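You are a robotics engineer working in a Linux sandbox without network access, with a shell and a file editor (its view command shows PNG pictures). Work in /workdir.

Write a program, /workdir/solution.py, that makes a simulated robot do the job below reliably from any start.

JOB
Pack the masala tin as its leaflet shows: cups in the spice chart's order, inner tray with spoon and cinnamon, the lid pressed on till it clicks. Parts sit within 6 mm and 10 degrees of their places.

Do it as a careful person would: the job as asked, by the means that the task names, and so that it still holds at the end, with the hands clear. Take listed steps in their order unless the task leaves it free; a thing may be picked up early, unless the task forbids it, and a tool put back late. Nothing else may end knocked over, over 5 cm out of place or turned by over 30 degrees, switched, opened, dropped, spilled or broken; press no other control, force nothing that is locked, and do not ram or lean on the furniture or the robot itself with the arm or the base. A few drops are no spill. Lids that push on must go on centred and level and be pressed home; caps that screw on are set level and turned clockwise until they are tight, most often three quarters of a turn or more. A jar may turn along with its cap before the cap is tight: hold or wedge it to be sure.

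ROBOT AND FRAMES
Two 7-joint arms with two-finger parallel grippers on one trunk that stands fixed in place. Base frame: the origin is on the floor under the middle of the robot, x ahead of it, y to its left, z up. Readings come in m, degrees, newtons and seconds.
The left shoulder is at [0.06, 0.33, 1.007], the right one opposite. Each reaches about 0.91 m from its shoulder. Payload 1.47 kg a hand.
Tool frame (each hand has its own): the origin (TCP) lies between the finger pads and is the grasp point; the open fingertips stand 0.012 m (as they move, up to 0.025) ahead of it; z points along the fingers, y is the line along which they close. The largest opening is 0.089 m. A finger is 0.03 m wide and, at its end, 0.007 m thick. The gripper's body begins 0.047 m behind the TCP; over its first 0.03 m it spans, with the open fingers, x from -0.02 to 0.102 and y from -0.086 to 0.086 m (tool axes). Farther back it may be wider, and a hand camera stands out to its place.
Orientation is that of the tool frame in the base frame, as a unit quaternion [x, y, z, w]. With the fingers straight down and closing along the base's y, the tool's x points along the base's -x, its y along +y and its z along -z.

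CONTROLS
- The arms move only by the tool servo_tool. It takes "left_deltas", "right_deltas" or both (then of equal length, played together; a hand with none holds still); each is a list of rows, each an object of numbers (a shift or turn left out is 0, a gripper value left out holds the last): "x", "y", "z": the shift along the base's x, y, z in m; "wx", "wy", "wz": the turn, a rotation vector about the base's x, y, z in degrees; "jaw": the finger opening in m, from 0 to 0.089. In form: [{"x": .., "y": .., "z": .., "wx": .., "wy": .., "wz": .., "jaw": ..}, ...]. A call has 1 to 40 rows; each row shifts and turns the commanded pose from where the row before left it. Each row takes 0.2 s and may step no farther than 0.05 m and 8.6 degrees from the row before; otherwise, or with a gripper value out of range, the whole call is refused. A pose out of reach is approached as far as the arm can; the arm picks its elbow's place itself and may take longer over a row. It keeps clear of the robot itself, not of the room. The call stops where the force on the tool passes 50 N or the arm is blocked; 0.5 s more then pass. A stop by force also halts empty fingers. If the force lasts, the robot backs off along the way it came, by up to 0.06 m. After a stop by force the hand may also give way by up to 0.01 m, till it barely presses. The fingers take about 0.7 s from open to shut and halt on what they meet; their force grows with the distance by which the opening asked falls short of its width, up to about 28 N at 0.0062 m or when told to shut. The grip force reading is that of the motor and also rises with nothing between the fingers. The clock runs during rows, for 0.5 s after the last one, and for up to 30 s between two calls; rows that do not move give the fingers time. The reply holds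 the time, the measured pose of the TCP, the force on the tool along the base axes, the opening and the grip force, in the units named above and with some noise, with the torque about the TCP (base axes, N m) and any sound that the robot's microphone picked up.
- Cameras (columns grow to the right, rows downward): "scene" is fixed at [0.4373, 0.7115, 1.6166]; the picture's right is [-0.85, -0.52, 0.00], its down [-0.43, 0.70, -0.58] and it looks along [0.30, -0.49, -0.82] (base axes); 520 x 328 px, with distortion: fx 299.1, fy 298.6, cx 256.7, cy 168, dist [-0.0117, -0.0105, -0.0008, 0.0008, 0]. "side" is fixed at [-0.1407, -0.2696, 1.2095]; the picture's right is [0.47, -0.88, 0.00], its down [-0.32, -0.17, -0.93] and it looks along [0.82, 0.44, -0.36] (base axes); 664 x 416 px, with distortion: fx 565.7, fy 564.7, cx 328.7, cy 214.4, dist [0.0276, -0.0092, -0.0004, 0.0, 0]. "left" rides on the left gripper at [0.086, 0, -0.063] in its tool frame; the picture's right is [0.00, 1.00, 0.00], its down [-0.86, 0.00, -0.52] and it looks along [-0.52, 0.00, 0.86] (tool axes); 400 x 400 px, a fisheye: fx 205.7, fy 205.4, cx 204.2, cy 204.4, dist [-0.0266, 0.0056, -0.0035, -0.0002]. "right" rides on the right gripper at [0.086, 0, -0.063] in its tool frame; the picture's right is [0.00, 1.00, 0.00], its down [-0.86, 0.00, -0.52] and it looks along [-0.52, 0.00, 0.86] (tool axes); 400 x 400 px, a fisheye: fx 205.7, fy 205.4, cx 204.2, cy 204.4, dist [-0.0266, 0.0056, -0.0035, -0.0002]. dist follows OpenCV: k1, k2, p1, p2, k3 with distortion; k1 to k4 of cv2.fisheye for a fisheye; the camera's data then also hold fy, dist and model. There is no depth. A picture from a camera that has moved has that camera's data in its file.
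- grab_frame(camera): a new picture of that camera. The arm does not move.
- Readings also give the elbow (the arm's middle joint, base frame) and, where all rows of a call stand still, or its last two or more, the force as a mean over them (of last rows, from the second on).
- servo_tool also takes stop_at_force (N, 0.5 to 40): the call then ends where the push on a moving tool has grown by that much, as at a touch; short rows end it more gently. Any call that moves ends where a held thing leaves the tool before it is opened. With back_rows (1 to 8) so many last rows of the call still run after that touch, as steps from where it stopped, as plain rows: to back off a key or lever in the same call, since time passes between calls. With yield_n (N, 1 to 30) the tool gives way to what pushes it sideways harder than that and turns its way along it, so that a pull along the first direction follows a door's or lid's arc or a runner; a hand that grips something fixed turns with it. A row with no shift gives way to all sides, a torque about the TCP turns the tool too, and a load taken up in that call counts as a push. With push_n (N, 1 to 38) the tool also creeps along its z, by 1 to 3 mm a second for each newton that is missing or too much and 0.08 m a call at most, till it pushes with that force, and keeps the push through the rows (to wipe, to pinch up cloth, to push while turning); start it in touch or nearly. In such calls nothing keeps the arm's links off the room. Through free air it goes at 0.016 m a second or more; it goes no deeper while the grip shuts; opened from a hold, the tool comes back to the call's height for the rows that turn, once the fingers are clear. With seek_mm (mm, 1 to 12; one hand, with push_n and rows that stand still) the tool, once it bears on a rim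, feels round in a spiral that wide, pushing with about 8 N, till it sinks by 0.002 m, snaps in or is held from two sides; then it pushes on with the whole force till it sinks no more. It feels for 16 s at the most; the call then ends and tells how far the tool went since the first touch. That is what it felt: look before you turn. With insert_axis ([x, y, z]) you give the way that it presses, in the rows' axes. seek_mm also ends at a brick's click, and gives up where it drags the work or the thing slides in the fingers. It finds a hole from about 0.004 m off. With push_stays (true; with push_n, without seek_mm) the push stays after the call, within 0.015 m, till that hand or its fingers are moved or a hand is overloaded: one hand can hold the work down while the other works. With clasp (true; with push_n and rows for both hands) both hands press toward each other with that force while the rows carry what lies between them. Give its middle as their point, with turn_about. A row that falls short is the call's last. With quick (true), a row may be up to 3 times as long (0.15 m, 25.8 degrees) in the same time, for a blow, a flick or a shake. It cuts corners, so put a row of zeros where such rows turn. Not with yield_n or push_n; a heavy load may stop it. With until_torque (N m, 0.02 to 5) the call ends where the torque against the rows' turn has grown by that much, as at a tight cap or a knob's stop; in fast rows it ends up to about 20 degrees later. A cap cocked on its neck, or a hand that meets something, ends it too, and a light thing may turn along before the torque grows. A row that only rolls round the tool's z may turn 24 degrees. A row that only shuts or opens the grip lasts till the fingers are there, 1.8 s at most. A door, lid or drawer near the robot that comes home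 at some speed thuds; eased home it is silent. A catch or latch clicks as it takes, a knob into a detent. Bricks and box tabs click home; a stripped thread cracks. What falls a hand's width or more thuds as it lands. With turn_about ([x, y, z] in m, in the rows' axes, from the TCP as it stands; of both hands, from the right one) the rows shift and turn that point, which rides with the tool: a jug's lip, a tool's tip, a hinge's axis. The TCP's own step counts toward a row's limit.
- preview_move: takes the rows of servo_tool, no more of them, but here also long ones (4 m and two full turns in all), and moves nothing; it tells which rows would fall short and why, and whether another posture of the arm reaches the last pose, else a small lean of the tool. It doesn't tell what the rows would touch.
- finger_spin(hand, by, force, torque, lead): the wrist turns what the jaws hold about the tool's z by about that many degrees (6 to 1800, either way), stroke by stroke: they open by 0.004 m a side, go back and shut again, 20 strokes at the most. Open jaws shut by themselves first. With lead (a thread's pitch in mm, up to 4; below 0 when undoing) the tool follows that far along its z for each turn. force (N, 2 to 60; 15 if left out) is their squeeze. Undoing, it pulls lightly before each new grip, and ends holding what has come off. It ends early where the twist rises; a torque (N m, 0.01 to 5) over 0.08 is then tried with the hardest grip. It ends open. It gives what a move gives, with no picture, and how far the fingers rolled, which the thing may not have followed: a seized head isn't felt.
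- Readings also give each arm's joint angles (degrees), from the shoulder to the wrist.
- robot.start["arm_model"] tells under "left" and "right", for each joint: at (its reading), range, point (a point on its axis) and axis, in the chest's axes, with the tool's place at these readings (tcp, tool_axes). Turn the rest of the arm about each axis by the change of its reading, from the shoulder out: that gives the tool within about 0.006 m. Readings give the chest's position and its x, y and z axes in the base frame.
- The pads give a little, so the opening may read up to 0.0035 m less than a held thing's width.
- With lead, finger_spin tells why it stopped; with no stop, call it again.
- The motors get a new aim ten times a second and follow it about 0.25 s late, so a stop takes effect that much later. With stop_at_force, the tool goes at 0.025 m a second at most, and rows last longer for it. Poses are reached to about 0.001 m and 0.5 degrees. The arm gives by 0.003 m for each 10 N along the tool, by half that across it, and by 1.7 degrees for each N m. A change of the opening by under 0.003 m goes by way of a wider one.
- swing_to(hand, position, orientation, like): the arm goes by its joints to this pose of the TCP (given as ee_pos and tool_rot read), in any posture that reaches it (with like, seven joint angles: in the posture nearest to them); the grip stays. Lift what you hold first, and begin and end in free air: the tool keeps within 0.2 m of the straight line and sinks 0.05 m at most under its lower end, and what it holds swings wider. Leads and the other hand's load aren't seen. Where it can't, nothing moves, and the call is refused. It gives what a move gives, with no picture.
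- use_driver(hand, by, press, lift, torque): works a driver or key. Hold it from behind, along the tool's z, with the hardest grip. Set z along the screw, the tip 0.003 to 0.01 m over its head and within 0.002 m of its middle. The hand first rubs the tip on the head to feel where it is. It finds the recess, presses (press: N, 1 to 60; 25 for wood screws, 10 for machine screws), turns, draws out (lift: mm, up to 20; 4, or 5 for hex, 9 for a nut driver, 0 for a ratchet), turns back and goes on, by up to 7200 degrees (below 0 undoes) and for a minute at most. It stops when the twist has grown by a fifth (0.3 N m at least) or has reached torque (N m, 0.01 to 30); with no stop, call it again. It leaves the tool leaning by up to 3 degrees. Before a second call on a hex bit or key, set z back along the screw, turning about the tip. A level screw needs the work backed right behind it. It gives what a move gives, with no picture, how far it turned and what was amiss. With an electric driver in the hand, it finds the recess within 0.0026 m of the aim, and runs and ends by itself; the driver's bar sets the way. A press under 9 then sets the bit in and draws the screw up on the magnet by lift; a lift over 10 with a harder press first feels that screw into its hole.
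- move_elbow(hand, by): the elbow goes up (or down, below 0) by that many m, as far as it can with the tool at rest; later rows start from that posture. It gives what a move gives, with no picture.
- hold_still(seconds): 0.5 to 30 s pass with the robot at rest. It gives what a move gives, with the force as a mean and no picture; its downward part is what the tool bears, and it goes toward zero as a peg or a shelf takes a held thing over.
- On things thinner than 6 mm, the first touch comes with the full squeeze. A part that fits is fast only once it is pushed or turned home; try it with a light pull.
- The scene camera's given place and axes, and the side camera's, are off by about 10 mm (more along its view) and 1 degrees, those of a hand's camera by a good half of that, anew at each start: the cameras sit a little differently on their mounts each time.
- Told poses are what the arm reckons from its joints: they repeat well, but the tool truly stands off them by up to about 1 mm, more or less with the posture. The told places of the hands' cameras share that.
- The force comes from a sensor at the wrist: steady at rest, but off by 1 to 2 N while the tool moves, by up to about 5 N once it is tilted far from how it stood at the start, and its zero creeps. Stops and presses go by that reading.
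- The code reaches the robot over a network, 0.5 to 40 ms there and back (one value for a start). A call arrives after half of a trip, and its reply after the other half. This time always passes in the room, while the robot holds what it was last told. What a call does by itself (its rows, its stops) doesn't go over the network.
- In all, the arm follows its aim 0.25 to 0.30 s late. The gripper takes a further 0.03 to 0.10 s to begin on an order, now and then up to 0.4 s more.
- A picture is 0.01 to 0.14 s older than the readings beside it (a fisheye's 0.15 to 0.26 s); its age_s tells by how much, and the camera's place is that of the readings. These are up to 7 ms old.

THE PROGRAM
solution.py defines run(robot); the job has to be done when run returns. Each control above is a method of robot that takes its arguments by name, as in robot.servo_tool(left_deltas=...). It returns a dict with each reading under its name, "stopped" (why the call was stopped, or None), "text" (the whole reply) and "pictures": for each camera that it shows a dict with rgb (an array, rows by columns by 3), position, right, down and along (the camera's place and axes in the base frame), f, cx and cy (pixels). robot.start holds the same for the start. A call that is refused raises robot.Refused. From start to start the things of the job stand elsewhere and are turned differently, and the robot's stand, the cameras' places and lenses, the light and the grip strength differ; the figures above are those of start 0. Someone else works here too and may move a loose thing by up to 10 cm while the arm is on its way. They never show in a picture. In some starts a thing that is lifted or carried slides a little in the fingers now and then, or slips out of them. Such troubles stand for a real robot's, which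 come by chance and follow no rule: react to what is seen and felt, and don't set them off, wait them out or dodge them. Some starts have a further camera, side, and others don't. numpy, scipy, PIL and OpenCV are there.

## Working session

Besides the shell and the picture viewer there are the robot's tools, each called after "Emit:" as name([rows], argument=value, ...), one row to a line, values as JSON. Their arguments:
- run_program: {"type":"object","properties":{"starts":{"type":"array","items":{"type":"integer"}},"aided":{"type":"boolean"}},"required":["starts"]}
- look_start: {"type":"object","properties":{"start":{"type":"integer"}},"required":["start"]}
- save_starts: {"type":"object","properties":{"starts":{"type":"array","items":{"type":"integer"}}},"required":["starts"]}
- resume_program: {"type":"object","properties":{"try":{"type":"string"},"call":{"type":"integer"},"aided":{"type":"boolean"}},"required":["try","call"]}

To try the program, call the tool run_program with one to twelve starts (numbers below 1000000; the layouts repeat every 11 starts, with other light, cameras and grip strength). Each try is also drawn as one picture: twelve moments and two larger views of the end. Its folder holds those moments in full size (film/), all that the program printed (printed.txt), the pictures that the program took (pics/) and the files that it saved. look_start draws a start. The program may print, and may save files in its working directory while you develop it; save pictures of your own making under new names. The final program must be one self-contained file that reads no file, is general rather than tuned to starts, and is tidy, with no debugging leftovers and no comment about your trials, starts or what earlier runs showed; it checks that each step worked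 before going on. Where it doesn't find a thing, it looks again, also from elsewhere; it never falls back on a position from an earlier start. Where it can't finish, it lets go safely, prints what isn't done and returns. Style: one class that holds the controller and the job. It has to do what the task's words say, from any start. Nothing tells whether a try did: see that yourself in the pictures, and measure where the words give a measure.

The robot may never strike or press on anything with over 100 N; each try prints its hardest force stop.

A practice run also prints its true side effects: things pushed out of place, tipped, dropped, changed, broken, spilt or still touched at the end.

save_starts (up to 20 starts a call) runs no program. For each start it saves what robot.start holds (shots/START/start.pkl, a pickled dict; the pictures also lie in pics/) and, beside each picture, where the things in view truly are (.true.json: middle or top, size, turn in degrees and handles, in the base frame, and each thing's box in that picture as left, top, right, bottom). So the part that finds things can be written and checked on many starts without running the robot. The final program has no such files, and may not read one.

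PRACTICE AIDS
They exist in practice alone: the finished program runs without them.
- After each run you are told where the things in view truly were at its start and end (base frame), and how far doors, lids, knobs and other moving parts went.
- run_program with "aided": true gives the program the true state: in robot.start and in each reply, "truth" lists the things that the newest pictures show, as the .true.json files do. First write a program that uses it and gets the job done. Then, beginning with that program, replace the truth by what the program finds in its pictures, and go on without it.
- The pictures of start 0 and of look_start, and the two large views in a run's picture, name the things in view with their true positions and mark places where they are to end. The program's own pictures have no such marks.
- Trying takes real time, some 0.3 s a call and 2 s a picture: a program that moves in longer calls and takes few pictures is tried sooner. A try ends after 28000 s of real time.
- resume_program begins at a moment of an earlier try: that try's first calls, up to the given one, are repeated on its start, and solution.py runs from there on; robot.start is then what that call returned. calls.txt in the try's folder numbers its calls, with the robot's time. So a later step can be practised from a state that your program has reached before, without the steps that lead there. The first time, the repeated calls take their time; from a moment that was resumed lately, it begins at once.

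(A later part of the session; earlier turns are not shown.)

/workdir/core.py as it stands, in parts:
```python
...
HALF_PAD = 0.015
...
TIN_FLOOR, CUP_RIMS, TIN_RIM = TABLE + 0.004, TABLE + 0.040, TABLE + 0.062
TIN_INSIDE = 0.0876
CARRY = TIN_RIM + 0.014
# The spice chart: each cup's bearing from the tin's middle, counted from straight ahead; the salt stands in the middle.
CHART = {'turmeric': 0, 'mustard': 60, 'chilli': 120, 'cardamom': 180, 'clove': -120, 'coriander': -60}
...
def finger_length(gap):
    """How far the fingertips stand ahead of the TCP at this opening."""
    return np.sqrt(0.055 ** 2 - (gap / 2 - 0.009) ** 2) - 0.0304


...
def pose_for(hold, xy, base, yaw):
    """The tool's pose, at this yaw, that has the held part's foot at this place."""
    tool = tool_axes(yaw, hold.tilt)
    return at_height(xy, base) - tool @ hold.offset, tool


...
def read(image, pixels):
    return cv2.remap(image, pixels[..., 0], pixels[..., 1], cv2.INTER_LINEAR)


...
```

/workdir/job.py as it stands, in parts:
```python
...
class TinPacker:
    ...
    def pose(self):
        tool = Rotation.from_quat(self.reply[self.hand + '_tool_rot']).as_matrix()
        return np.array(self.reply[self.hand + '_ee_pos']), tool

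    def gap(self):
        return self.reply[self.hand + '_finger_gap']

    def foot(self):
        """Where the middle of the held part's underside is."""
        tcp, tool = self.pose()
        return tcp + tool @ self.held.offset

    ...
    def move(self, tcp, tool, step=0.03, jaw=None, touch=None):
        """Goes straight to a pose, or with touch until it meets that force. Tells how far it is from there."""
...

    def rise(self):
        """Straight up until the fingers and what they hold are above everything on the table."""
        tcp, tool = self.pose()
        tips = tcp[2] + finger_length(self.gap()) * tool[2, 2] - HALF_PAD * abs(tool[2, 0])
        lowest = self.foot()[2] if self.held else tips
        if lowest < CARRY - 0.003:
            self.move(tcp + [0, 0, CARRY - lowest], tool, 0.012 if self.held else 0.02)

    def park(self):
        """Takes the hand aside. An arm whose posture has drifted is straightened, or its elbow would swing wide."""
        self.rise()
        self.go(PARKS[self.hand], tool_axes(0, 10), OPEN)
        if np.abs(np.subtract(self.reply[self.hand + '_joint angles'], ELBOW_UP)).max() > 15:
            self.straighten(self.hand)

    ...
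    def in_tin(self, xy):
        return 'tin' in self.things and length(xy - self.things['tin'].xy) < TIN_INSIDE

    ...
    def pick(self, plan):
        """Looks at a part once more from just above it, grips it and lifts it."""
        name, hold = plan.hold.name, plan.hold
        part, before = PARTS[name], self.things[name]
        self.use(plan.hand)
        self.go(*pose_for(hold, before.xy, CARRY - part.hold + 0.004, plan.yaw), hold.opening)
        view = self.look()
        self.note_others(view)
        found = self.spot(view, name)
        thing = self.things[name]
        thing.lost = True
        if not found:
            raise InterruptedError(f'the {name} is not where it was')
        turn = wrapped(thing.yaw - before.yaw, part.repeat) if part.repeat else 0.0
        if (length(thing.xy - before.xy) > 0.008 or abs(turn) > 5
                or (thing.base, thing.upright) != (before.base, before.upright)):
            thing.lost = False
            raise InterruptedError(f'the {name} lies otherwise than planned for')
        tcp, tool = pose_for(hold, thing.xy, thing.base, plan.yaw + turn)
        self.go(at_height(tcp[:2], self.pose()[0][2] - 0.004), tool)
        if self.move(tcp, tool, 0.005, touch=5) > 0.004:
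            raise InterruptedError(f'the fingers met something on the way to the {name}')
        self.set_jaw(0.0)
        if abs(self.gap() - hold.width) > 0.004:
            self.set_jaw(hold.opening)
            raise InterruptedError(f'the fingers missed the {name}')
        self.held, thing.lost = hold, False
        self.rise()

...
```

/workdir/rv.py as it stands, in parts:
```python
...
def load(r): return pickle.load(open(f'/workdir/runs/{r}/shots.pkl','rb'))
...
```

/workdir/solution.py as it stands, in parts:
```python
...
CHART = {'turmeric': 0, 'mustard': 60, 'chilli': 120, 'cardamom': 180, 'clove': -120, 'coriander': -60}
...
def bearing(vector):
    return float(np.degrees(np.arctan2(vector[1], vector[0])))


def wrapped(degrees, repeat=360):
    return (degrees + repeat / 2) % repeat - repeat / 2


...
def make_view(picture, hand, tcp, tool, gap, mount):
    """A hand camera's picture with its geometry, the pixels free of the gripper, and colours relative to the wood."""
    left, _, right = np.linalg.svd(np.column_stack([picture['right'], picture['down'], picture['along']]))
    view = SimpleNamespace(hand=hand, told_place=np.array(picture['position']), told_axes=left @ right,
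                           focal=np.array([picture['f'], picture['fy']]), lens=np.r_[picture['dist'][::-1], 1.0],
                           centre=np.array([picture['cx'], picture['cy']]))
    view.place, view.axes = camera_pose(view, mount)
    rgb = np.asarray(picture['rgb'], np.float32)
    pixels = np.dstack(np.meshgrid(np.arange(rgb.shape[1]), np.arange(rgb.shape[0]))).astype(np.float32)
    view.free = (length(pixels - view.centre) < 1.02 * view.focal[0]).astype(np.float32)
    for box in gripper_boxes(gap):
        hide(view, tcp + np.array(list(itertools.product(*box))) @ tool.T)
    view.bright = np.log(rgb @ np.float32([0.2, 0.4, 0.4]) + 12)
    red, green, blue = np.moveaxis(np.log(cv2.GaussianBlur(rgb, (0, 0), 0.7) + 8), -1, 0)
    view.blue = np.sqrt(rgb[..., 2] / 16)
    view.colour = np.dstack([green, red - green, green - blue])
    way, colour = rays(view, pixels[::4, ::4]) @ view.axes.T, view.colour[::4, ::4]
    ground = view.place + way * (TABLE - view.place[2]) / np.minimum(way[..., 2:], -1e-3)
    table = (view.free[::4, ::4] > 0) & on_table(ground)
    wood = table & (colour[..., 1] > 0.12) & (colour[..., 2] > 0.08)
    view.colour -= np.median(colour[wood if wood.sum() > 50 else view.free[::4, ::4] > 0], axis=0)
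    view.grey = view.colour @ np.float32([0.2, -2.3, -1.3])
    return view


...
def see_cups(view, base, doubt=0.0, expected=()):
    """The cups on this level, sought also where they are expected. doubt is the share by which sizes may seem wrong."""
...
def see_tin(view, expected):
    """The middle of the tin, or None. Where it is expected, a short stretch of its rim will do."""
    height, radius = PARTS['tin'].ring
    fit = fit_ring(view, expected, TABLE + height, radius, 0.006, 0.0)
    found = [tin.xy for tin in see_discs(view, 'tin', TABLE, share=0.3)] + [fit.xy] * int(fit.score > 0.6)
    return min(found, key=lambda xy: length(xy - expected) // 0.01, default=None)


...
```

View /workdir/runs/034_start75/film.png

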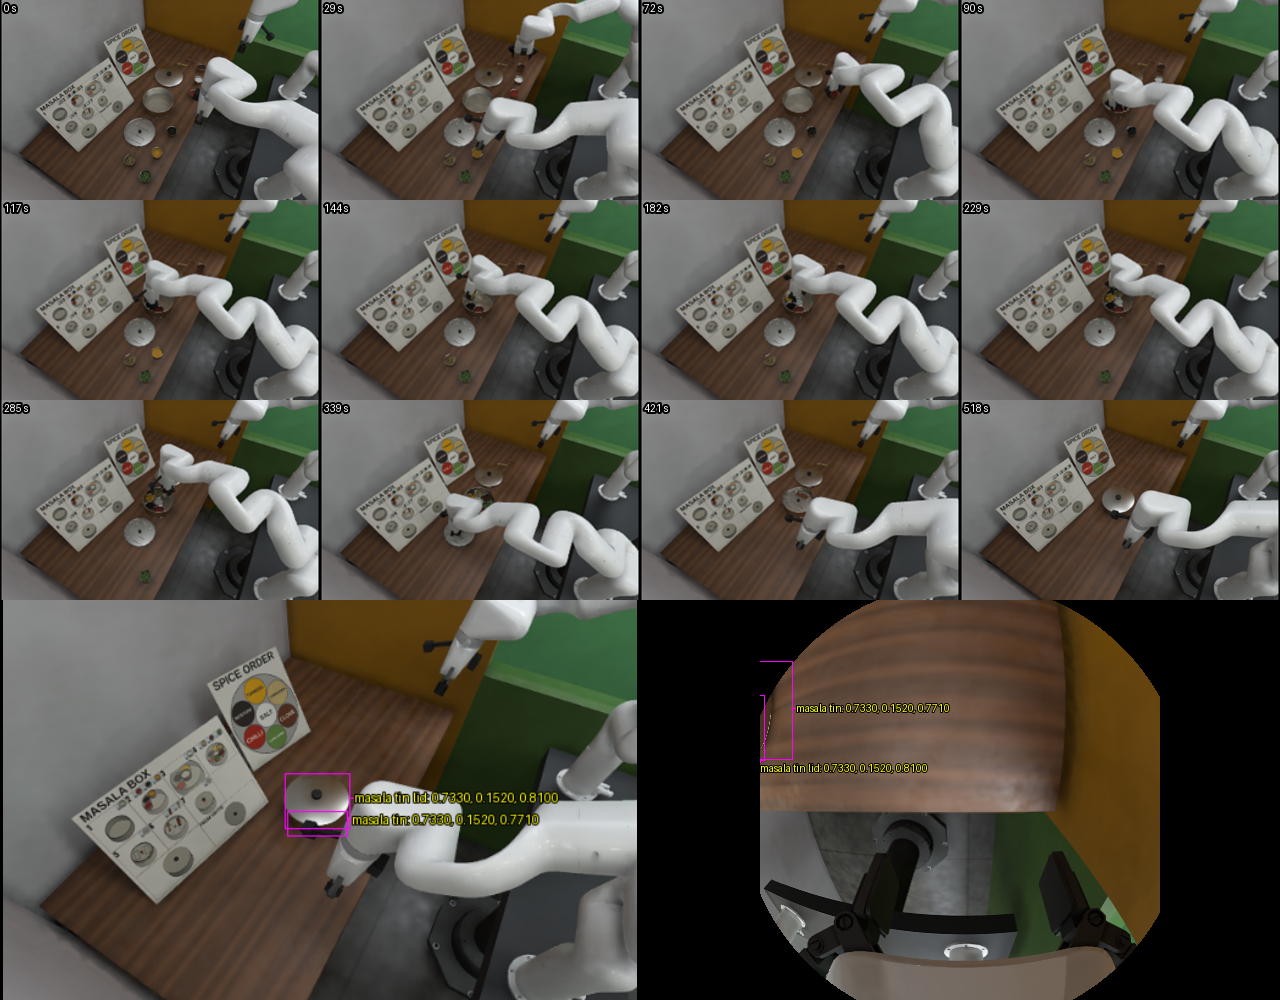

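View /workdir/runs/034_start70/film.png

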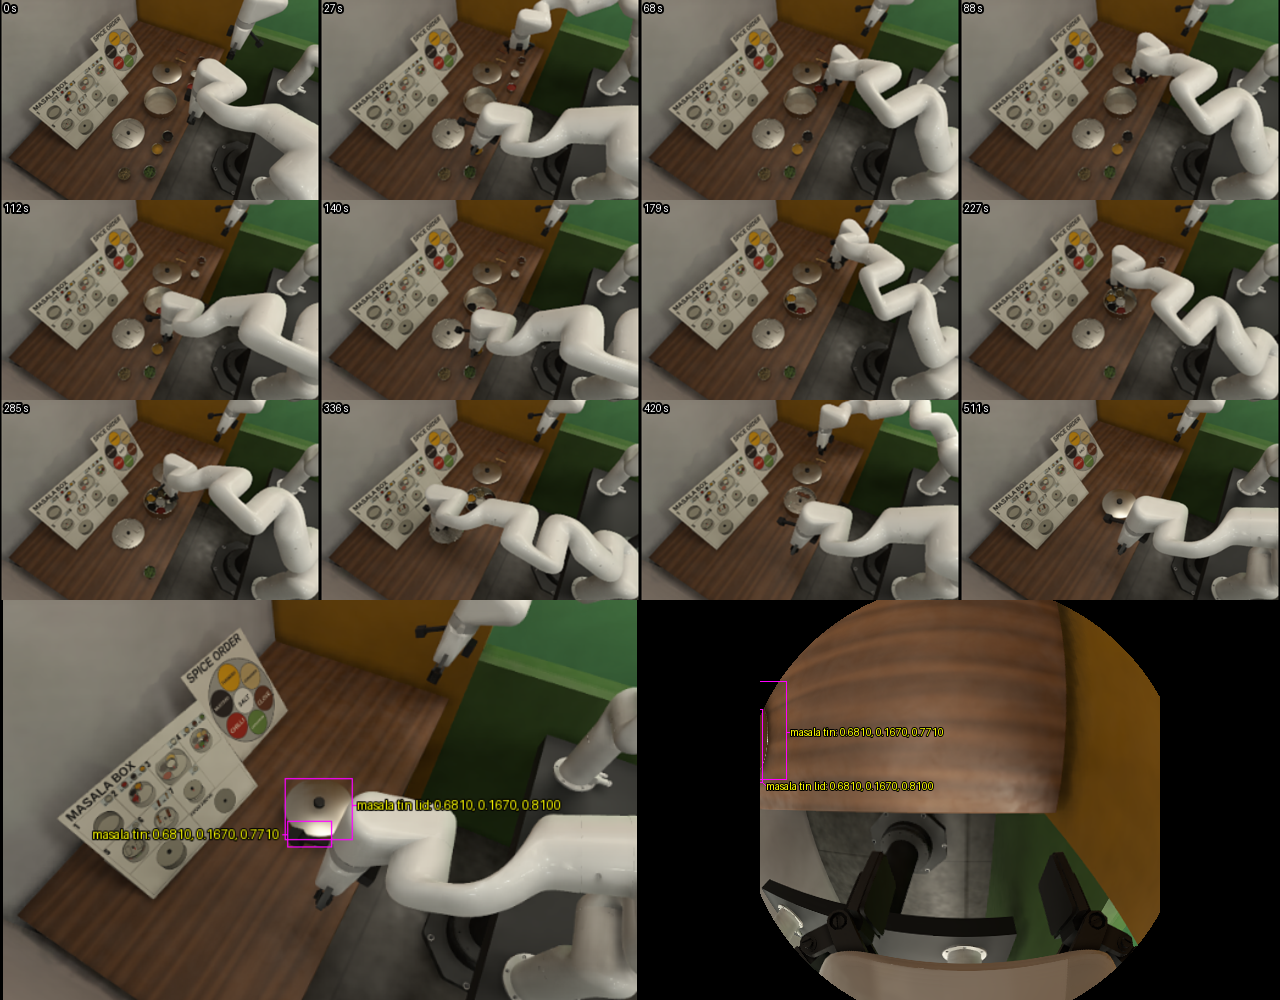

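```bash
cd /workdir && ls runs/034_start70/pics/*.png | xargs -n1 basename | tr '\n' ' '; echo; sed -n 1,140p runs/034_start70/calls.txt | cut -c1-200; cat sm.py
```

```text
000_left.png 000_right.png 000_scene.png 000_side.png 005_left.png 007_left.png 010_left.png 012_left.png 015_left.png 019_right.png 021_right.png 024_right.png 026_right.png 031_left.png 035_left.png 045_left.png 047_left.png 055_left.png 067_left.png 069_left.png 077_left.png 087_left.png 090_left.png 097_left.png 106_left.png 109_left.png 116_left.png 125_left.png 127_left.png 135_left.png 144_left.png 147_right.png 161_left.png 168_left.png 177_left.png 179_left.png 186_left.png 195_left.png 197_left.png 204_left.png 210_left.png 214_right.png 227_left.png 234_left.png 240_left.png 243_right.png 259_left.png 265_left.png 273_left.png 275_left.png 282_left.png 
1 3.5 s swing_to
2 7.0 s swing_to
3 8.8 s servo_tool
4 8.8 s grab_frame
5 12.0 s servo_tool
6 12.0 s grab_frame
7 15.4 s servo_tool
8 15.4 s grab_frame
9 17.8 s servo_tool
10 17.8 s grab_frame
11 20.6 s servo_tool
12 20.6 s grab_frame
13 24.0 s servo_tool
14 27.2 s servo_tool
15 27.2 s grab_frame
16 30.2 s servo_tool
17 30.2 s grab_frame
18 32.4 s servo_tool
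19 32.4 s grab_frame
20 35.2 s servo_tool
21 35.2 s grab_frame
22 54.8 s servo_tool
23 56.0 s swing_to
24 58.5 s servo_tool
25 58.6 s grab_frame
26 61.6 s servo_tool
27 62.7 s servo_tool
28 62.8 s grab_frame
29 64.9 s servo_tool
30 68.0 s servo_tool
31 69.2 s servo_tool
32 71.0 s servo_tool
33 72.8 s servo_tool
34 74.3 s servo_tool
35 75.9 s servo_tool
36 75.9 s grab_frame
37 78.7 s servo_tool
38 78.7 s grab_frame
39 80.8 s servo_tool
40 84.0 s servo_tool
41 85.6 s servo_tool
42 87.9 s servo_tool
43 90.9 s servo_tool
44 90.9 s grab_frame
45 92.3 s servo_tool
46 94.4 s servo_tool
47 96.0 s servo_tool
48 100.0 s servo_tool
49 101.2 s servo_tool
50 103.7 s servo_tool
51 105.3 s servo_tool
52 107.7 s servo_tool
53 107.7 s grab_frame
54 110.0 s servo_tool
55 110.0 s grab_frame
56 112.5 s servo_tool
57 115.6 s servo_tool
58 117.2 s servo_tool
59 119.6 s servo_tool
60 122.5 s servo_tool
61 122.6 s grab_frame
62 123.9 s servo_tool
63 126.1 s servo_tool
64 127.4 s servo_tool
65 130.6 s servo_tool
66 132.8 s servo_tool
67 134.2 s servo_tool
68 137.5 s servo_tool
69 137.6 s grab_frame
70 140.3 s servo_tool
71 140.4 s grab_frame
72 142.8 s servo_tool
73 145.7 s servo_tool
74 147.3 s servo_tool
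75 149.7 s servo_tool
76 153.7 s servo_tool
77 153.7 s grab_frame
78 155.1 s servo_tool
79 157.2 s servo_tool
80 158.6 s servo_tool
81 161.8 s servo_tool
82 163.7 s servo_tool
83 165.1 s servo_tool
84 166.9 s servo_tool
85 166.9 s grab_frame
86 170.3 s servo_tool
87 170.3 s grab_frame
88 172.6 s servo_tool
89 175.5 s servo_tool
90 177.1 s servo_tool
91 179.5 s servo_tool
92 183.4 s servo_tool
93 183.5 s grab_frame
94 184.8 s servo_tool
95 187.0 s servo_tool
96 188.2 s servo_tool
97 191.2 s servo_tool
98 193.1 s servo_tool
99 194.5 s servo_tool
100 196.1 s servo_tool
101 196.1 s grab_frame
102 200.2 s servo_tool
103 200.2 s grab_frame
104 202.5 s servo_tool
105 205.4 s servo_tool
106 206.8 s servo_tool
107 209.2 s servo_tool
108 215.0 s servo_tool
109 215.0 s grab_frame
110 216.3 s servo_tool
111 218.5 s servo_tool
112 220.1 s servo_tool
113 223.3 s servo_tool
114 225.4 s servo_tool
115 226.8 s servo_tool
116 229.2 s servo_tool
117 229.2 s grab_frame
118 232.4 s servo_tool
119 234.6 s servo_tool
120 234.6 s grab_frame
121 236.9 s servo_tool
122 239.9 s servo_tool
123 241.2 s servo_tool
124 243.6 s servo_tool
125 247.2 s servo_tool
126 248.3 s servo_tool
127 253.2 s servo_tool
128 255.6 s servo_tool
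129 257.1 s servo_tool
130 260.1 s servo_tool
131 263.7 s servo_tool
132 263.7 s grab_frame
133 266.0 s servo_tool
134 269.2 s servo_tool
135 270.8 s servo_tool
136 273.1 s servo_tool
137 276.9 s servo_tool
138 276.9 s grab_frame
139 278.4 s servo_tool
140 280.6 s servo_tool
import sys,glob,re,numpy as np
for f in sorted(glob.glob(f'runs/{sys.argv[1]}_*/log.txt'),key=lambda f:int(re.search(r'start(\d+)',f)[1])):
    L=open(f).read().splitlines(); err={}; notes=[]
    for l in L:
        m=re.search(r'CHECK (\w+).*true \[\s*(\S+)\s+(\S+?)\s*\]',l)
        if m: err[m[1]]=np.hypot(float(m[2]),float(m[3]))
        if re.search(r'!!|SLIDE|DRAW|OVER| lost |thud',l) or ('SURVEY' in l and not l.endswith('missing [] []')): notes.append(re.sub(r"\{.*\}| the ",' ',l)[:110])
    print(f.split('/')[1],L[-1],' '.join('%s%.0f'%(k[:2],v) for k,v in err.items()),'|',open(f.replace('log','printed')).read().strip().splitlines()[-1][:90])
    for n in notes[:14]: print('    ',n)
```

```bash
cd /workdir && python - <<'E'
from PIL import Image
ims=[Image.open(f'runs/034_start75/pics/{n}_left.png').resize((640,640),Image.LANCZOS) for n in ('182','200')]
W=Image.new('RGB',(1280,640))
for i,m in enumerate(ims): W.paste(m,(640*i,0))
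W.save('v/a.png')
E
```

```text
(no output)
```

View /workdir/v/a.png

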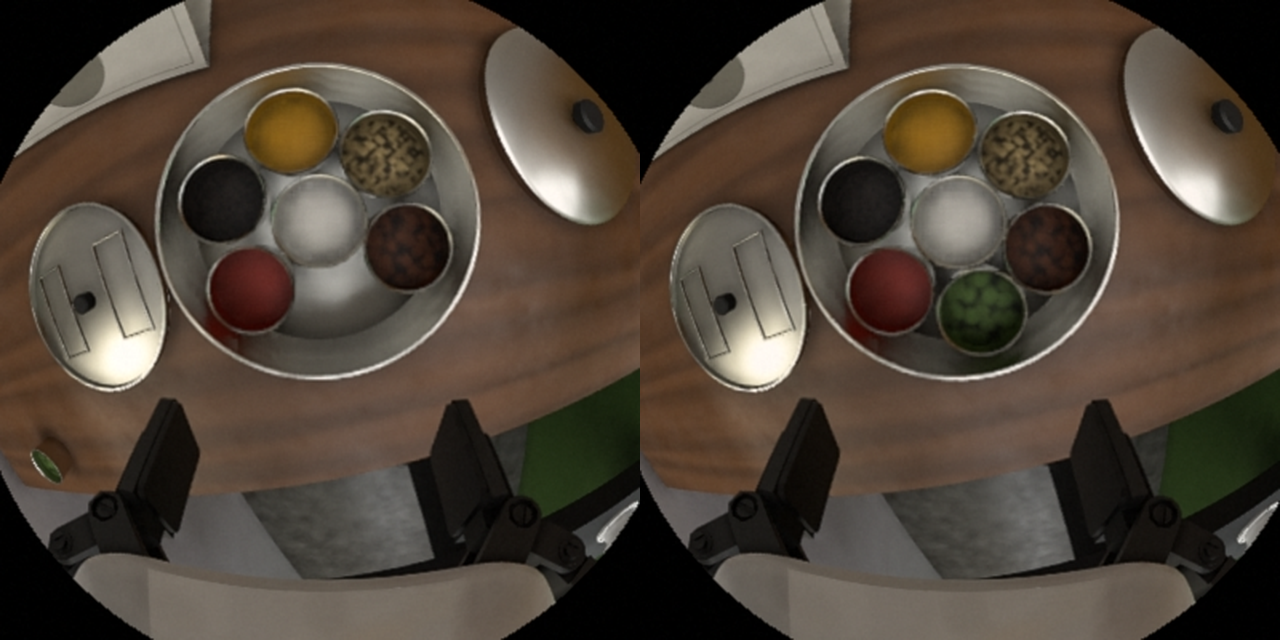

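```bash
cd /workdir && cat runs/034_start70/pics/055_left.json; echo; python - <<'E'
import json,glob,numpy as np
from PIL import Image
import importlib.util
sp=importlib.util.spec_from_file_location('s','solution.py'); s=importlib.util.module_from_spec(sp); sp.loader.exec_module(s)
def view(f):
    j=json.load(open(f.replace('.png','.json'))); j['rgb']=np.array(Image.open(f).convert('RGB'))
    ax=np.column_stack([j['right'],j['down'],j['along']])
    C=np.array([[0,1,0],[-0.857,0,-0.515],[-0.515,0,0.857]]).T
    tool=ax@np.linalg.inv(C); tcp=np.array(j['position'])-tool@s.CAMERA
    return s.make_view(j,'left',tcp,tool,0.089,np.zeros(6)),tcp
last=np.array([0.688,0.145])
for f in sorted(glob.glob('runs/034_start70/pics/*_left.png')):
    v,tcp=view(f); m=s.see_tin(v,last)
    out=''
    if m is not None:
        last=m
        if tcp[2]>0.88:
            cups={c.name:c for c in sorted(s.see_cups(v,s.TIN_FLOOR),key=lambda c:c.rank) if np.hypot(*(c.xy-m))<0.08}
            out=' '.join('%s %.0f'%(n[:3],s.wrapped(s.bearing(c.xy-m)-s.CHART[n])) for n,c in cups.items() if n in s.CHART)
    print(f[-12:],np.round(tcp,3),None if m is None else np.round(m,4),out)
E
```

```text
{"position": [0.703, 0.1208, 0.9262], "right": [-0.8626, -0.5058, 0.0003], "down": [-0.4325, 0.7379, 0.5181], "along": [-0.2623, 0.4468, -0.8554], "f": 205.7, "cx": 204.2, "cy": 204.4, "fy": 205.4, "dist": [-0.0266, 0.0056, -0.0035, -0.0002], "model": "fisheye", "age_s": 0.164}
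000_left.png [0.477 0.241 0.986] None 
005_left.png [0.6   0.507 0.951] [0.6947 0.1474] 
007_left.png [0.628 0.329 0.901] [0.6911 0.153 ] 
010_left.png [0.6   0.279 0.95 ] [0.693  0.1461] 
012_left.png [0.603 0.064 0.951] [0.6911 0.1415] 
015_left.png [0.638 0.169 0.901] [0.6876 0.1401] 
031_left.png [0.621 0.164 0.901] [0.6915 0.1441] 
035_left.png [ 0.576 -0.036  0.842] [0.6903 0.1385] 
045_left.png [0.562 0.006 0.901] None 
047_left.png [0.637 0.009 0.843] None 
055_left.png [0.659 0.195 0.863] [0.6902 0.1412] 
067_left.png [0.62  0.165 0.891] [0.6916 0.143 ] chi 1
069_left.png [0.564 0.306 0.843] [0.6934 0.1489] 
077_left.png [0.717 0.193 0.864] None 
087_left.png [0.62  0.163 0.891] [0.6916 0.1432] chi 1 mus 2
090_left.png [0.575 0.388 0.842] None 
097_left.png [0.744 0.144 0.865] None 
106_left.png [0.62  0.164 0.891] [0.6917 0.1432] chi 1 mus 2 tur 1
109_left.png [ 0.595 -0.141  0.842] [0.6872 0.1347] 
116_left.png [0.687 0.145 0.864] None 
125_left.png [0.62  0.165 0.891] [0.6913 0.1431] chi 0 tur 1 mus 2
127_left.png [0.654 0.56  0.842] [0.6954 0.1547] 
135_left.png [0.716 0.094 0.865] None 
144_left.png [0.62  0.164 0.891] [0.6913 0.1429] cor -0 chi 0 mus 2 tur 1
161_left.png [ 0.6   -0.02   0.842] None 
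168_left.png [0.659 0.094 0.863] None 
177_left.png [0.619 0.164 0.89 ] [0.6916 0.1434] cor -1 chi 0 mus 2 tur 1 clo 0
179_left.png [0.558 0.5   0.842] None 
186_left.png [0.631 0.144 0.863] None 
195_left.png [0.62  0.165 0.892] [0.6915 0.1434] cor -0 car 1 chi 0 clo 0 mus 2 tur 1
197_left.png [0.755 0.376 0.845] [0.6977 0.1467] 
204_left.png [0.644 0.144 0.847] None 
210_left.png [0.62  0.165 0.891] [0.6918 0.1432] 
227_left.png [ 0.599 -0.019  0.845] [0.6916 0.1422] 
234_left.png [0.69  0.102 0.843] None 
240_left.png [0.62  0.165 0.891] [0.6916 0.1436] 
259_left.png [ 0.596 -0.02   0.846] [0.6919 0.1422] 
265_left.png [0.683 0.186 0.843] None 
273_left.png [0.619 0.165 0.891] [0.6915 0.1436] 
275_left.png [ 0.753 -0.085  0.85 ] None 
282_left.png [0.635 0.161 0.867] None 
```

```bash
cd /workdir && tail -22 runs/034_start70/calls.txt; ls runs/034_start70 runs/034_start70/film; python - <<'E'
from PIL import Image
ims=[Image.open(f'runs/034_start70/pics/{n}_left.png').resize((480,480),Image.LANCZOS) for n in ('273','275','282')]
W=Image.new('RGB',(1440,480))
for i,m in enumerate(ims): W.paste(m,(480*i,0))
W.save('v/a.png')
E
cat dbg.py
```

```text
227 466.4 s servo_tool
228 470.9 s servo_tool
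229 472.3 s servo_tool
230 474.0 s servo_tool
231 475.4 s servo_tool
232 477.2 s servo_tool
233 477.2 s grab_frame
234 482.3 s servo_tool
235 482.3 s grab_frame
236 484.7 s servo_tool
237 487.9 s servo_tool
238 489.4 s servo_tool
239 491.8 s servo_tool
240 495.6 s servo_tool
241 495.6 s grab_frame
242 497.4 s servo_tool
243 500.6 s servo_tool
244 503.2 s servo_tool
245 505.8 s servo_tool
246 508.6 s servo_tool
247 509.8 s servo_tool
248 510.9 s swing_to
runs/034_start70:
calls.txt
film
film.png
pics
printed.txt
solution.py

runs/034_start70/film:
00_0s.png
01_27s.png
02_68s.png
03_88s.png
04_112s.png
05_140s.png
06_179s.png
07_227s.png
08_285s.png
09_336s.png
10_420s.png
11_511s.png


# ---- development recorder
import pickle, time, traceback
np.set_printoptions(precision=1, suppress=True, linewidth=200)
NM={'chilli':'chilli powder cup','mustard':'mustard seed cup','turmeric':'turmeric cup','salt':'salt cup','coriander':'coriander seed cup','clove':'clove cup','cardamom':'cardamom cup','tin':'masala tin','tray':'inner tray','lid':'masala tin lid','spoon':'spice spoon','cinnamon':'cinnamon stick'}
class Rec(TinPacker):
    def __init__(s, robot):
        super().__init__(SimpleNamespace(start=robot.start, Refused=robot.Refused, servo_tool=s.servo, grab_frame=robot.grab_frame, swing_to=robot.swing_to)); s.real = robot; s.T = {}; s.shots = []; s.lines = []; s.calls = 0; s.truth(robot.start)
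    def log(s, *a): s.lines.append(f"[{s.calls} t{s.reply['t']:.0f}] " + ' '.join(map(str, a)))
    def truth(s, r):
        tr = r.get('truth') or []
        if isinstance(tr, dict): tr = tr.get('things', [])
        for t in tr:
            for n in NM:
                if NM[n] == t['name']:
                    o = s.T.get(n)
                    if o and not (s.held and s.held.name == n) and o['centre'][2] < PARTS[n].seat + PARTS[n].height / 2 + 0.01 and length(np.subtract(o['centre'], t['centre'])[:2]) > 0.004: s.log('  ~moved', n, o['centre'], '->', t['centre'], 'yaw', o['yaw'], t['yaw'], 'tilt', t['tilt'])
                    s.T[n] = t
    def play(s, rows, **o):
        s.calls += 1
        super().play(rows, **o)
    def servo(s, **kw):
        r = s.real.servo_tool(**kw); h = [l for l in r['text'].splitlines() if 'heard' in l]; rows = kw[s.hand + '_deltas']
        if r['stopped'] or h:
            s.log('  stop', str(r['stopped']).replace('stopped in ', '').replace('the force on the tool changed by as much as', 'F')[:60], '/%d' % len(rows), h or '', r[s.hand + '_ee_pos'], r[s.hand + '_force'], 'gap', r[s.hand + '_finger_gap'],
                  'foot %.4f' % (r[s.hand + '_ee_pos'][2] + (Rotation.from_quat(r[s.hand + '_tool_rot']).as_matrix() @ s.held.offset)[2]) if s.held else '')
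        return r
    def shoot(s):
        s.calls += 1
        r = s.robot.grab_frame(camera=s.hand); s.truth(r)
        shot = (r['pictures'][s.hand], s.hand, *s.pose(), s.gap())
        s.shots.append(dict(shot=shot, T=dict(s.T), held=s.held and (s.held.name, s.foot(), s.held.tilt), mount=s.mounts[s.hand], where=[f.name for f in traceback.extract_stack()[-7:-1]], call=s.calls))
        return shot
    def measure_hold(s, view):
        foot = s.foot(); n = s.held.name; super().measure_hold(view)
        t = s.T.get(n); rel = lambda p: np.r_[turned((p - foot)[:2], -bearing(s.pose()[1][:, 0])), (p - foot)[2]] * 1e3
        if t: s.log('  hold', n, '#%d' % (len(s.shots) - 1), 'applied', rel(s.foot()), 'true', rel(np.array(t['centre']) - [0, 0, PARTS[n].height / 2]), t['tilt'], 'gap', s.gap())
    def slide_cup(s, n): s.log('SLIDE', n); super().slide_cup(n)
    def draw_tin(s): s.log('DRAW', s.things['tin'].xy.round(3).tolist()); super().draw_tin()
    def roomiest(s, n):
        p = super().roomiest(n); s.room = p - s.goal(n)[0]; return p
    def pick(s, plan):
        s.log('PICK', plan.hold.name, plan.hand, 'yaw %.0f tilt %d room %.0f' % (plan.yaw, plan.hold.tilt, plan.room * 1e3), 'OVER' * (not s.things[plan.hold.name].upright), s.things[plan.hold.name].xy.round(3).tolist()); super().pick(plan)
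    def search(s, n): s.log('SEARCH', n); return super().search(n)
    def put_down(s): s.log('PUTDOWN'); super().put_down()
    def advance(s, n):
        try: super().advance(n)
        except InterruptedError as e: s.log('!!', e); raise
    def check(s, n):
        super().check(n); g, y = s.goal(n); t = s.T.get(n); tin = s.things['tin'].xy
        s.log('CHECK', n, '#%d' % (len(s.shots) - 1), 'lost' * s.things[n].lost, 's%.2f' % s.things[n].fit.score, (s.things[n].xy - g) * 1e3, 'yaw %.0f' % s.things[n].yaw, *(('aimed', s.room * 1e3) if n in CUPS else ()), *(('true', (np.subtract(t['centre'], s.T['tin']['centre'])[:2] - (g - tin)) * 1e3, t['centre'][2], t['tilt'], t['yaw'] + 90, 'tinerr', (tin - s.T['tin']['centre'][:2]) * 1e3) if t else ()))
    def survey(s):
        super().survey(); s.calls += 2
        s.log('SURVEY', {h: (m * ([1e3] * 3 + [57.3] * 3)).round(1).tolist() for h, m in s.mounts.items()}, 'missing', [n for n in NM if n not in s.things], [(n, ((t.xy - s.T[n]['centre'][:2]) * 1e3).round(0).tolist()) for n, t in s.things.items() if n in s.T and length(t.xy - s.T[n]['centre'][:2]) > 0.003])
def run(robot):
    p = Rec(robot)
    try: XP(p) if 'XP' in globals() else p.work()
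    finally:
        p.log('END cpu %.0f' % time.process_time()); open('log.txt', 'w').write('\n'.join(p.lines) + '\n'); pickle.dump(p.shots, open('shots.pkl', 'wb'))
```

View /workdir/v/a.png

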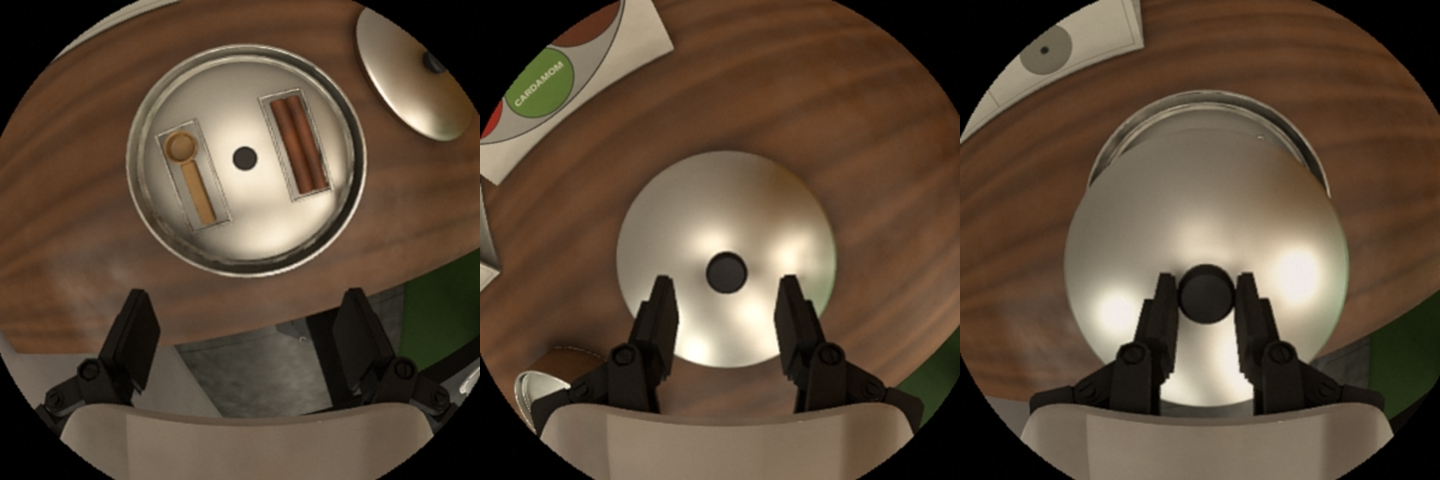

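```bash
cd /workdir && cp solution.py good_034.py && cp core.py core_v5.py && cp job.py job_v5.py && cat > solution.py <<'E'
def run(robot):
    s = robot.start
    print({k: s[k] for k in s if k.startswith('left_') and 'joint' not in k})
    robot.hold_still(seconds=0.5)
E
```

```text
(no output)
```

Emit:
resume_program(try="034_start70", call=245)

```text
start 70: the program ran to its end; ended at 507 s after 1 calls; force stops 0; side effects: none; picture: runs/035_start70/film.png
truly, at the start (base frame, m): masala tin middle [0.688, 0.145, 0.771], turned -77.0 degrees; salt cup middle [0.594, -0.14, 0.758], turned -69.0 degrees; turmeric cup middle [0.578, 0.389, 0.758], turned -91.0 degrees; mustard seed cup middle [0.562, 0.306, 0.758], turned -90.0 degrees; chilli powder cup middle [0.574, -0.035, 0.758], turned -77.0 degrees; cardamom cup middle [0.558, 0.501, 0.758], turned -112.0 degrees; clove cup middle [0.599, -0.269, 0.758], turned -68.0 degrees; coriander seed cup middle [0.656, 0.561, 0.758], turned -111.0 degrees; inner tray middle [0.755, 0.377, 0.749], turned -91.0 degrees; spice spoon middle [0.73, -0.23, 0.745], turned -92.0 degrees; cinnamon stick middle [0.757, -0.316, 0.746], turned -101.0 degrees; masala tin lid middle [0.761, -0.091, 0.759], turned -88.0 degrees
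truly, at the end (base frame, m): masala tin middle [0.689, 0.144, 0.771], turned -77.0 degrees; salt cup middle [0.689, 0.144, 0.762], turned -47.0 degrees; turmeric cup middle [0.748, 0.144, 0.762], turned -100.0 degrees; mustard seed cup middle [0.716, 0.195, 0.762], turned -46.0 degrees; chilli powder cup middle [0.659, 0.195, 0.762], turned -74.0 degrees; cardamom cup middle [0.63, 0.144, 0.762], turned -132.0 degrees; clove cup middle [0.66, 0.094, 0.762], turned 50.0 degrees; coriander seed cup middle [0.717, 0.094, 0.762], turned 167.0 degrees; inner tray middle [0.689, 0.145, 0.789], turned -88.0 degrees; spice spoon middle [0.687, 0.187, 0.788], turned -88.0 degrees; cinnamon stick middle [0.689, 0.103, 0.789], turned -88.0 degrees; masala tin lid middle [0.689, 0.144, 0.81], turned -73.0 degrees; masala leaflet middle [1.012, 0.355, 0.873], turned -96.0 degrees; spice chart middle [1.074, -0.034, 0.873], turned -93.0 degrees
{'left_ee_pos': [0.6784, 0.1476, 0.8456], 'left_tool_rot': [0.963, -0.139, 0.229, 0.036], 'left_force': [-0.2, -0.3, -0.1], 'left_mean force': [-0.29, -0.25, -0.03], 'left_wrist_torque': [0.01, -0.02, 0.02], 'left_finger_gap': 0.036, 'left_gripper_force': 0.1, 'left_elbow': [0.245, 0.306, 1.2392]}
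```

Emit:
resume_program(try="034_start70", call=246)

```text
start 70: the program ran to its end; ended at 510 s after 1 calls; force stops 0; side effects: none; picture: runs/036_start70/film.png
truly, at the start (base frame, m): masala tin middle [0.688, 0.145, 0.771], turned -77.0 degrees; salt cup middle [0.594, -0.14, 0.758], turned -69.0 degrees; turmeric cup middle [0.578, 0.389, 0.758], turned -91.0 degrees; mustard seed cup middle [0.562, 0.306, 0.758], turned -90.0 degrees; chilli powder cup middle [0.574, -0.035, 0.758], turned -77.0 degrees; cardamom cup middle [0.558, 0.501, 0.758], turned -112.0 degrees; clove cup middle [0.599, -0.269, 0.758], turned -68.0 degrees; coriander seed cup middle [0.656, 0.561, 0.758], turned -111.0 degrees; inner tray middle [0.755, 0.377, 0.749], turned -91.0 degrees; spice spoon middle [0.73, -0.23, 0.745], turned -92.0 degrees; cinnamon stick middle [0.757, -0.316, 0.746], turned -101.0 degrees; masala tin lid middle [0.761, -0.091, 0.759], turned -88.0 degrees
truly, at the end (base frame, m): masala tin middle [0.681, 0.167, 0.771], turned -81.0 degrees; masala tin lid middle [0.681, 0.167, 0.81], turned -77.0 degrees
{'left_ee_pos': [0.5588, 0.4006, 0.9261], 'left_tool_rot': [0.997, 0.0, 0.078, 0.0], 'left_force': [0.0, 0.2, 0.2], 'left_mean force': [-0.65, 0.34, 0.03], 'left_wrist_torque': [-0.05, 0.01, -0.02], 'left_finger_gap': 0.0888, 'left_gripper_force': 0.1, 'left_elbow': [0.127, 0.343, 1.2972]}
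```

```bash
cd /workdir && python - <<'E'
s=open('core.py').read()
s=s.replace("CARRY = TIN_RIM + 0.014\n","CARRY, OVER_KNOB = TIN_RIM + 0.014, TIN_RIM + 0.046\n")
open('core.py','w').write(s)
s=open('job.py').read()
old=s[s.index("    def rise(self):"):s.index("    def park(self):")]
new='''    def overhead(self):
        """The level at which empty fingers pass over everything, also over the knob of a lid that lies on the tin."""
        return OVER_KNOB if 'lid' in self.things and self.in_tin(self.things['lid'].xy) else CARRY

    def rise(self):
        """Straight up until the fingers and what they hold are above everything on the table."""
        tcp, tool = self.pose()
        tips = tcp[2] + finger_length(self.gap()) * tool[2, 2] - HALF_PAD * abs(tool[2, 0])
        lift = CARRY - self.foot()[2] if self.held else self.overhead() - tips
        if lift > 0.003:
            self.move(tcp + [0, 0, lift], tool, 0.012 if self.held else 0.02)

'''
s=s.replace(old,new)
s=s.replace("pose_for(hold, before.xy, CARRY - part.hold + 0.004, plan.yaw)","pose_for(hold, before.xy, self.overhead() - part.hold + 0.004, plan.yaw)")
open('job.py','w').write(s)
E
cat core.py job.py > solution.py; awk 'length>120' solution.py; diff good_034.py solution.py; ls shots | head -30; ls shots/0 shots/0/pics 2>/dev/null
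```

```text
38c38
< CARRY = TIN_RIM + 0.014
---
> CARRY, OVER_KNOB = TIN_RIM + 0.014, TIN_RIM + 0.046
653a654,657
>     def overhead(self):
>         """The level at which empty fingers pass over everything, also over the knob of a lid that lies on the tin."""
>         return OVER_KNOB if 'lid' in self.things and self.in_tin(self.things['lid'].xy) else CARRY
> 
658,660c662,664
<         lowest = self.foot()[2] if self.held else tips
<         if lowest < CARRY - 0.003:
<             self.move(tcp + [0, 0, CARRY - lowest], tool, 0.012 if self.held else 0.02)
---
>         lift = CARRY - self.foot()[2] if self.held else self.overhead() - tips
>         if lift > 0.003:
>             self.move(tcp + [0, 0, lift], tool, 0.012 if self.held else 0.02)
939c943
<         self.go(*pose_for(hold, before.xy, CARRY - part.hold + 0.004, plan.yaw), hold.opening)
---
>         self.go(*pose_for(hold, before.xy, self.overhead() - part.hold + 0.004, plan.yaw), hold.opening)
0
1
10
11
12
13
14
15
16
17
18
19
2
3
4
5
6
7
8
9
shots/0:
pics
start.pkl

shots/0/pics:
000_left.json
000_left.png
000_left.true.json
000_right.json
000_right.png
000_right.true.json
000_scene.json
000_scene.png
000_scene.true.json
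000_side.json
000_side.png
000_side.true.json
```

Emit:
look_start(start=72)

```text
t: 0.0
left_ee_pos: [0.6002, 0.2593, 0.9919]
left_tool_rot: [0.0, 1.0, -0.001, 0.001]
left_force: [0.0, 0.0, 0.0]
left_wrist_torque: [0.0, 0.0, 0.0]
left_finger_gap: 0.0888
left_gripper_force: 0.1
left_joint angles: [-46.2, 26.8, 66.3, 94.9, -25.2, 75.0, -155.5]
left_elbow: [0.199, 0.4062, 1.259]
right_ee_pos: [0.4316, -0.1673, 1.0558]
right_tool_rot: [0.001, 1.0, 0.0, 0.0]
right_force: [0.0, 0.0, 0.0]
right_wrist_torque: [0.0, 0.0, 0.0]
right_finger_gap: 0.0888
right_gripper_force: 0.0
right_joint angles: [82.6, -23.7, -48.7, 116.6, -17.8, 80.1, -140.4]
right_elbow: [0.0882, -0.4198, 1.289]
chest position: [0.0, -0.0, 1.0071]
chest axes: [[1.0, -0.0004, 0.0], [0.0004, 1.0, 0.0], [0.0, 0.0, 1.0]]
pictures: runs/037_start72/pics/000_scene.png, runs/037_start72/pics/000_right.png, runs/037_start72/pics/000_left.png, runs/037_start72/pics/000_side.png
```

View /workdir/runs/037_start72/pics/000_scene.png

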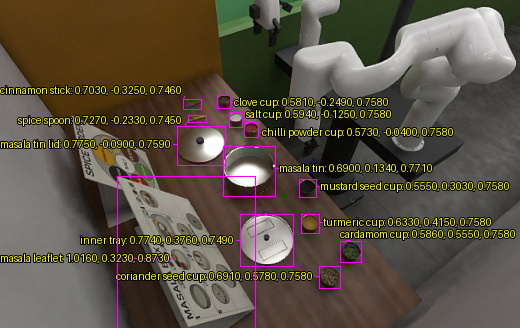

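View /workdir/runs/037_start72/pics/000_side.png

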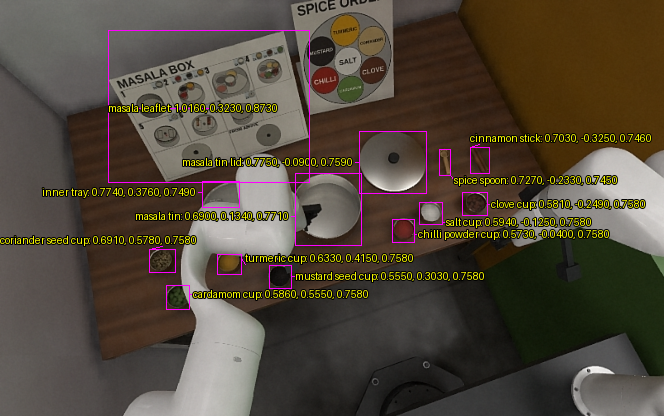

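```bash
cd /workdir && python - <<'E'
import json
t=json.load(open('shots/6/pics/000_scene.true.json'))
print(json.dumps(t)[:3500])
E
```

```text
{"time_s": 0.0, "things": [{"name": "masala tin", "centre": [0.69, 0.134, 0.771], "size": [0.18, 0.18, 0.062], "yaw": -73.0, "tilt": 0, "foot_top_z": [0.74, 0.802], "box": [250, 135, 306, 187]}, {"name": "salt cup", "centre": [0.594, -0.125, 0.758], "size": [0.056, 0.054, 0.036], "yaw": -105.0, "tilt": 0, "foot_top_z": [0.74, 0.776], "box": [327, 121, 343, 137]}, {"name": "turmeric cup", "centre": [0.633, 0.415, 0.758], "size": [0.056, 0.054, 0.036], "yaw": -100.0, "tilt": 0, "foot_top_z": [0.74, 0.776], "box": [234, 221, 255, 245]}, {"name": "mustard seed cup", "centre": [0.555, 0.303, 0.758], "size": [0.056, 0.054, 0.036], "yaw": -79.0, "tilt": 0, "foot_top_z": [0.74, 0.776], "box": [280, 205, 299, 227]}, {"name": "chilli powder cup", "centre": [0.573, -0.04, 0.758], "size": [0.056, 0.054, 0.036], "yaw": -81.0, "tilt": 0, "foot_top_z": [0.74, 0.776], "box": [323, 136, 339, 153]}, {"name": "cardamom cup", "centre": [0.586, 0.555, 0.758], "size": [0.056, 0.054, 0.036], "yaw": -64.0, "tilt": 0, "foot_top_z": [0.74, 0.776], "box": [218, 270, 241, 297]}, {"name": "clove cup", "centre": [0.581, -0.249, 0.758], "size": [0.056, 0.054, 0.036], "yaw": -61.0, "tilt": 0, "foot_top_z": [0.74, 0.776], "box": [343, 105, 358, 120]}, {"name": "coriander seed cup", "centre": [0.691, 0.578, 0.758], "size": [0.056, 0.054, 0.036], "yaw": -65.0, "tilt": 0, "foot_top_z": [0.74, 0.776], "box": [178, 257, 202, 283]}, {"name": "inner tray", "centre": [0.774, 0.376, 0.749], "size": [0.17, 0.17, 0.019], "yaw": -95.0, "tilt": 0, "foot_top_z": [0.74, 0.759], "box": [184, 182, 242, 230]}, {"name": "spice spoon", "centre": [0.727, -0.233, 0.745], "size": [0.026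, 0.076, 0.011], "yaw": -102.0, "tilt": 0, "foot_top_z": [0.74, 0.751], "box": [306, 101, 322, 111]}, {"name": "cinnamon stick", "centre": [0.703, -0.325, 0.746], "size": [0.023, 0.074, 0.012], "yaw": -89.0, "tilt": 0, "foot_top_z": [0.74, 0.752], "box": [319, 91, 338, 101]}, {"name": "masala tin lid", "centre": [0.775, -0.09, 0.759], "size": [0.187, 0.187, 0.038], "yaw": -90.0, "tilt": 0, "foot_top_z": [0.74, 0.778], "box": [262, 105, 311, 138]}]}
```

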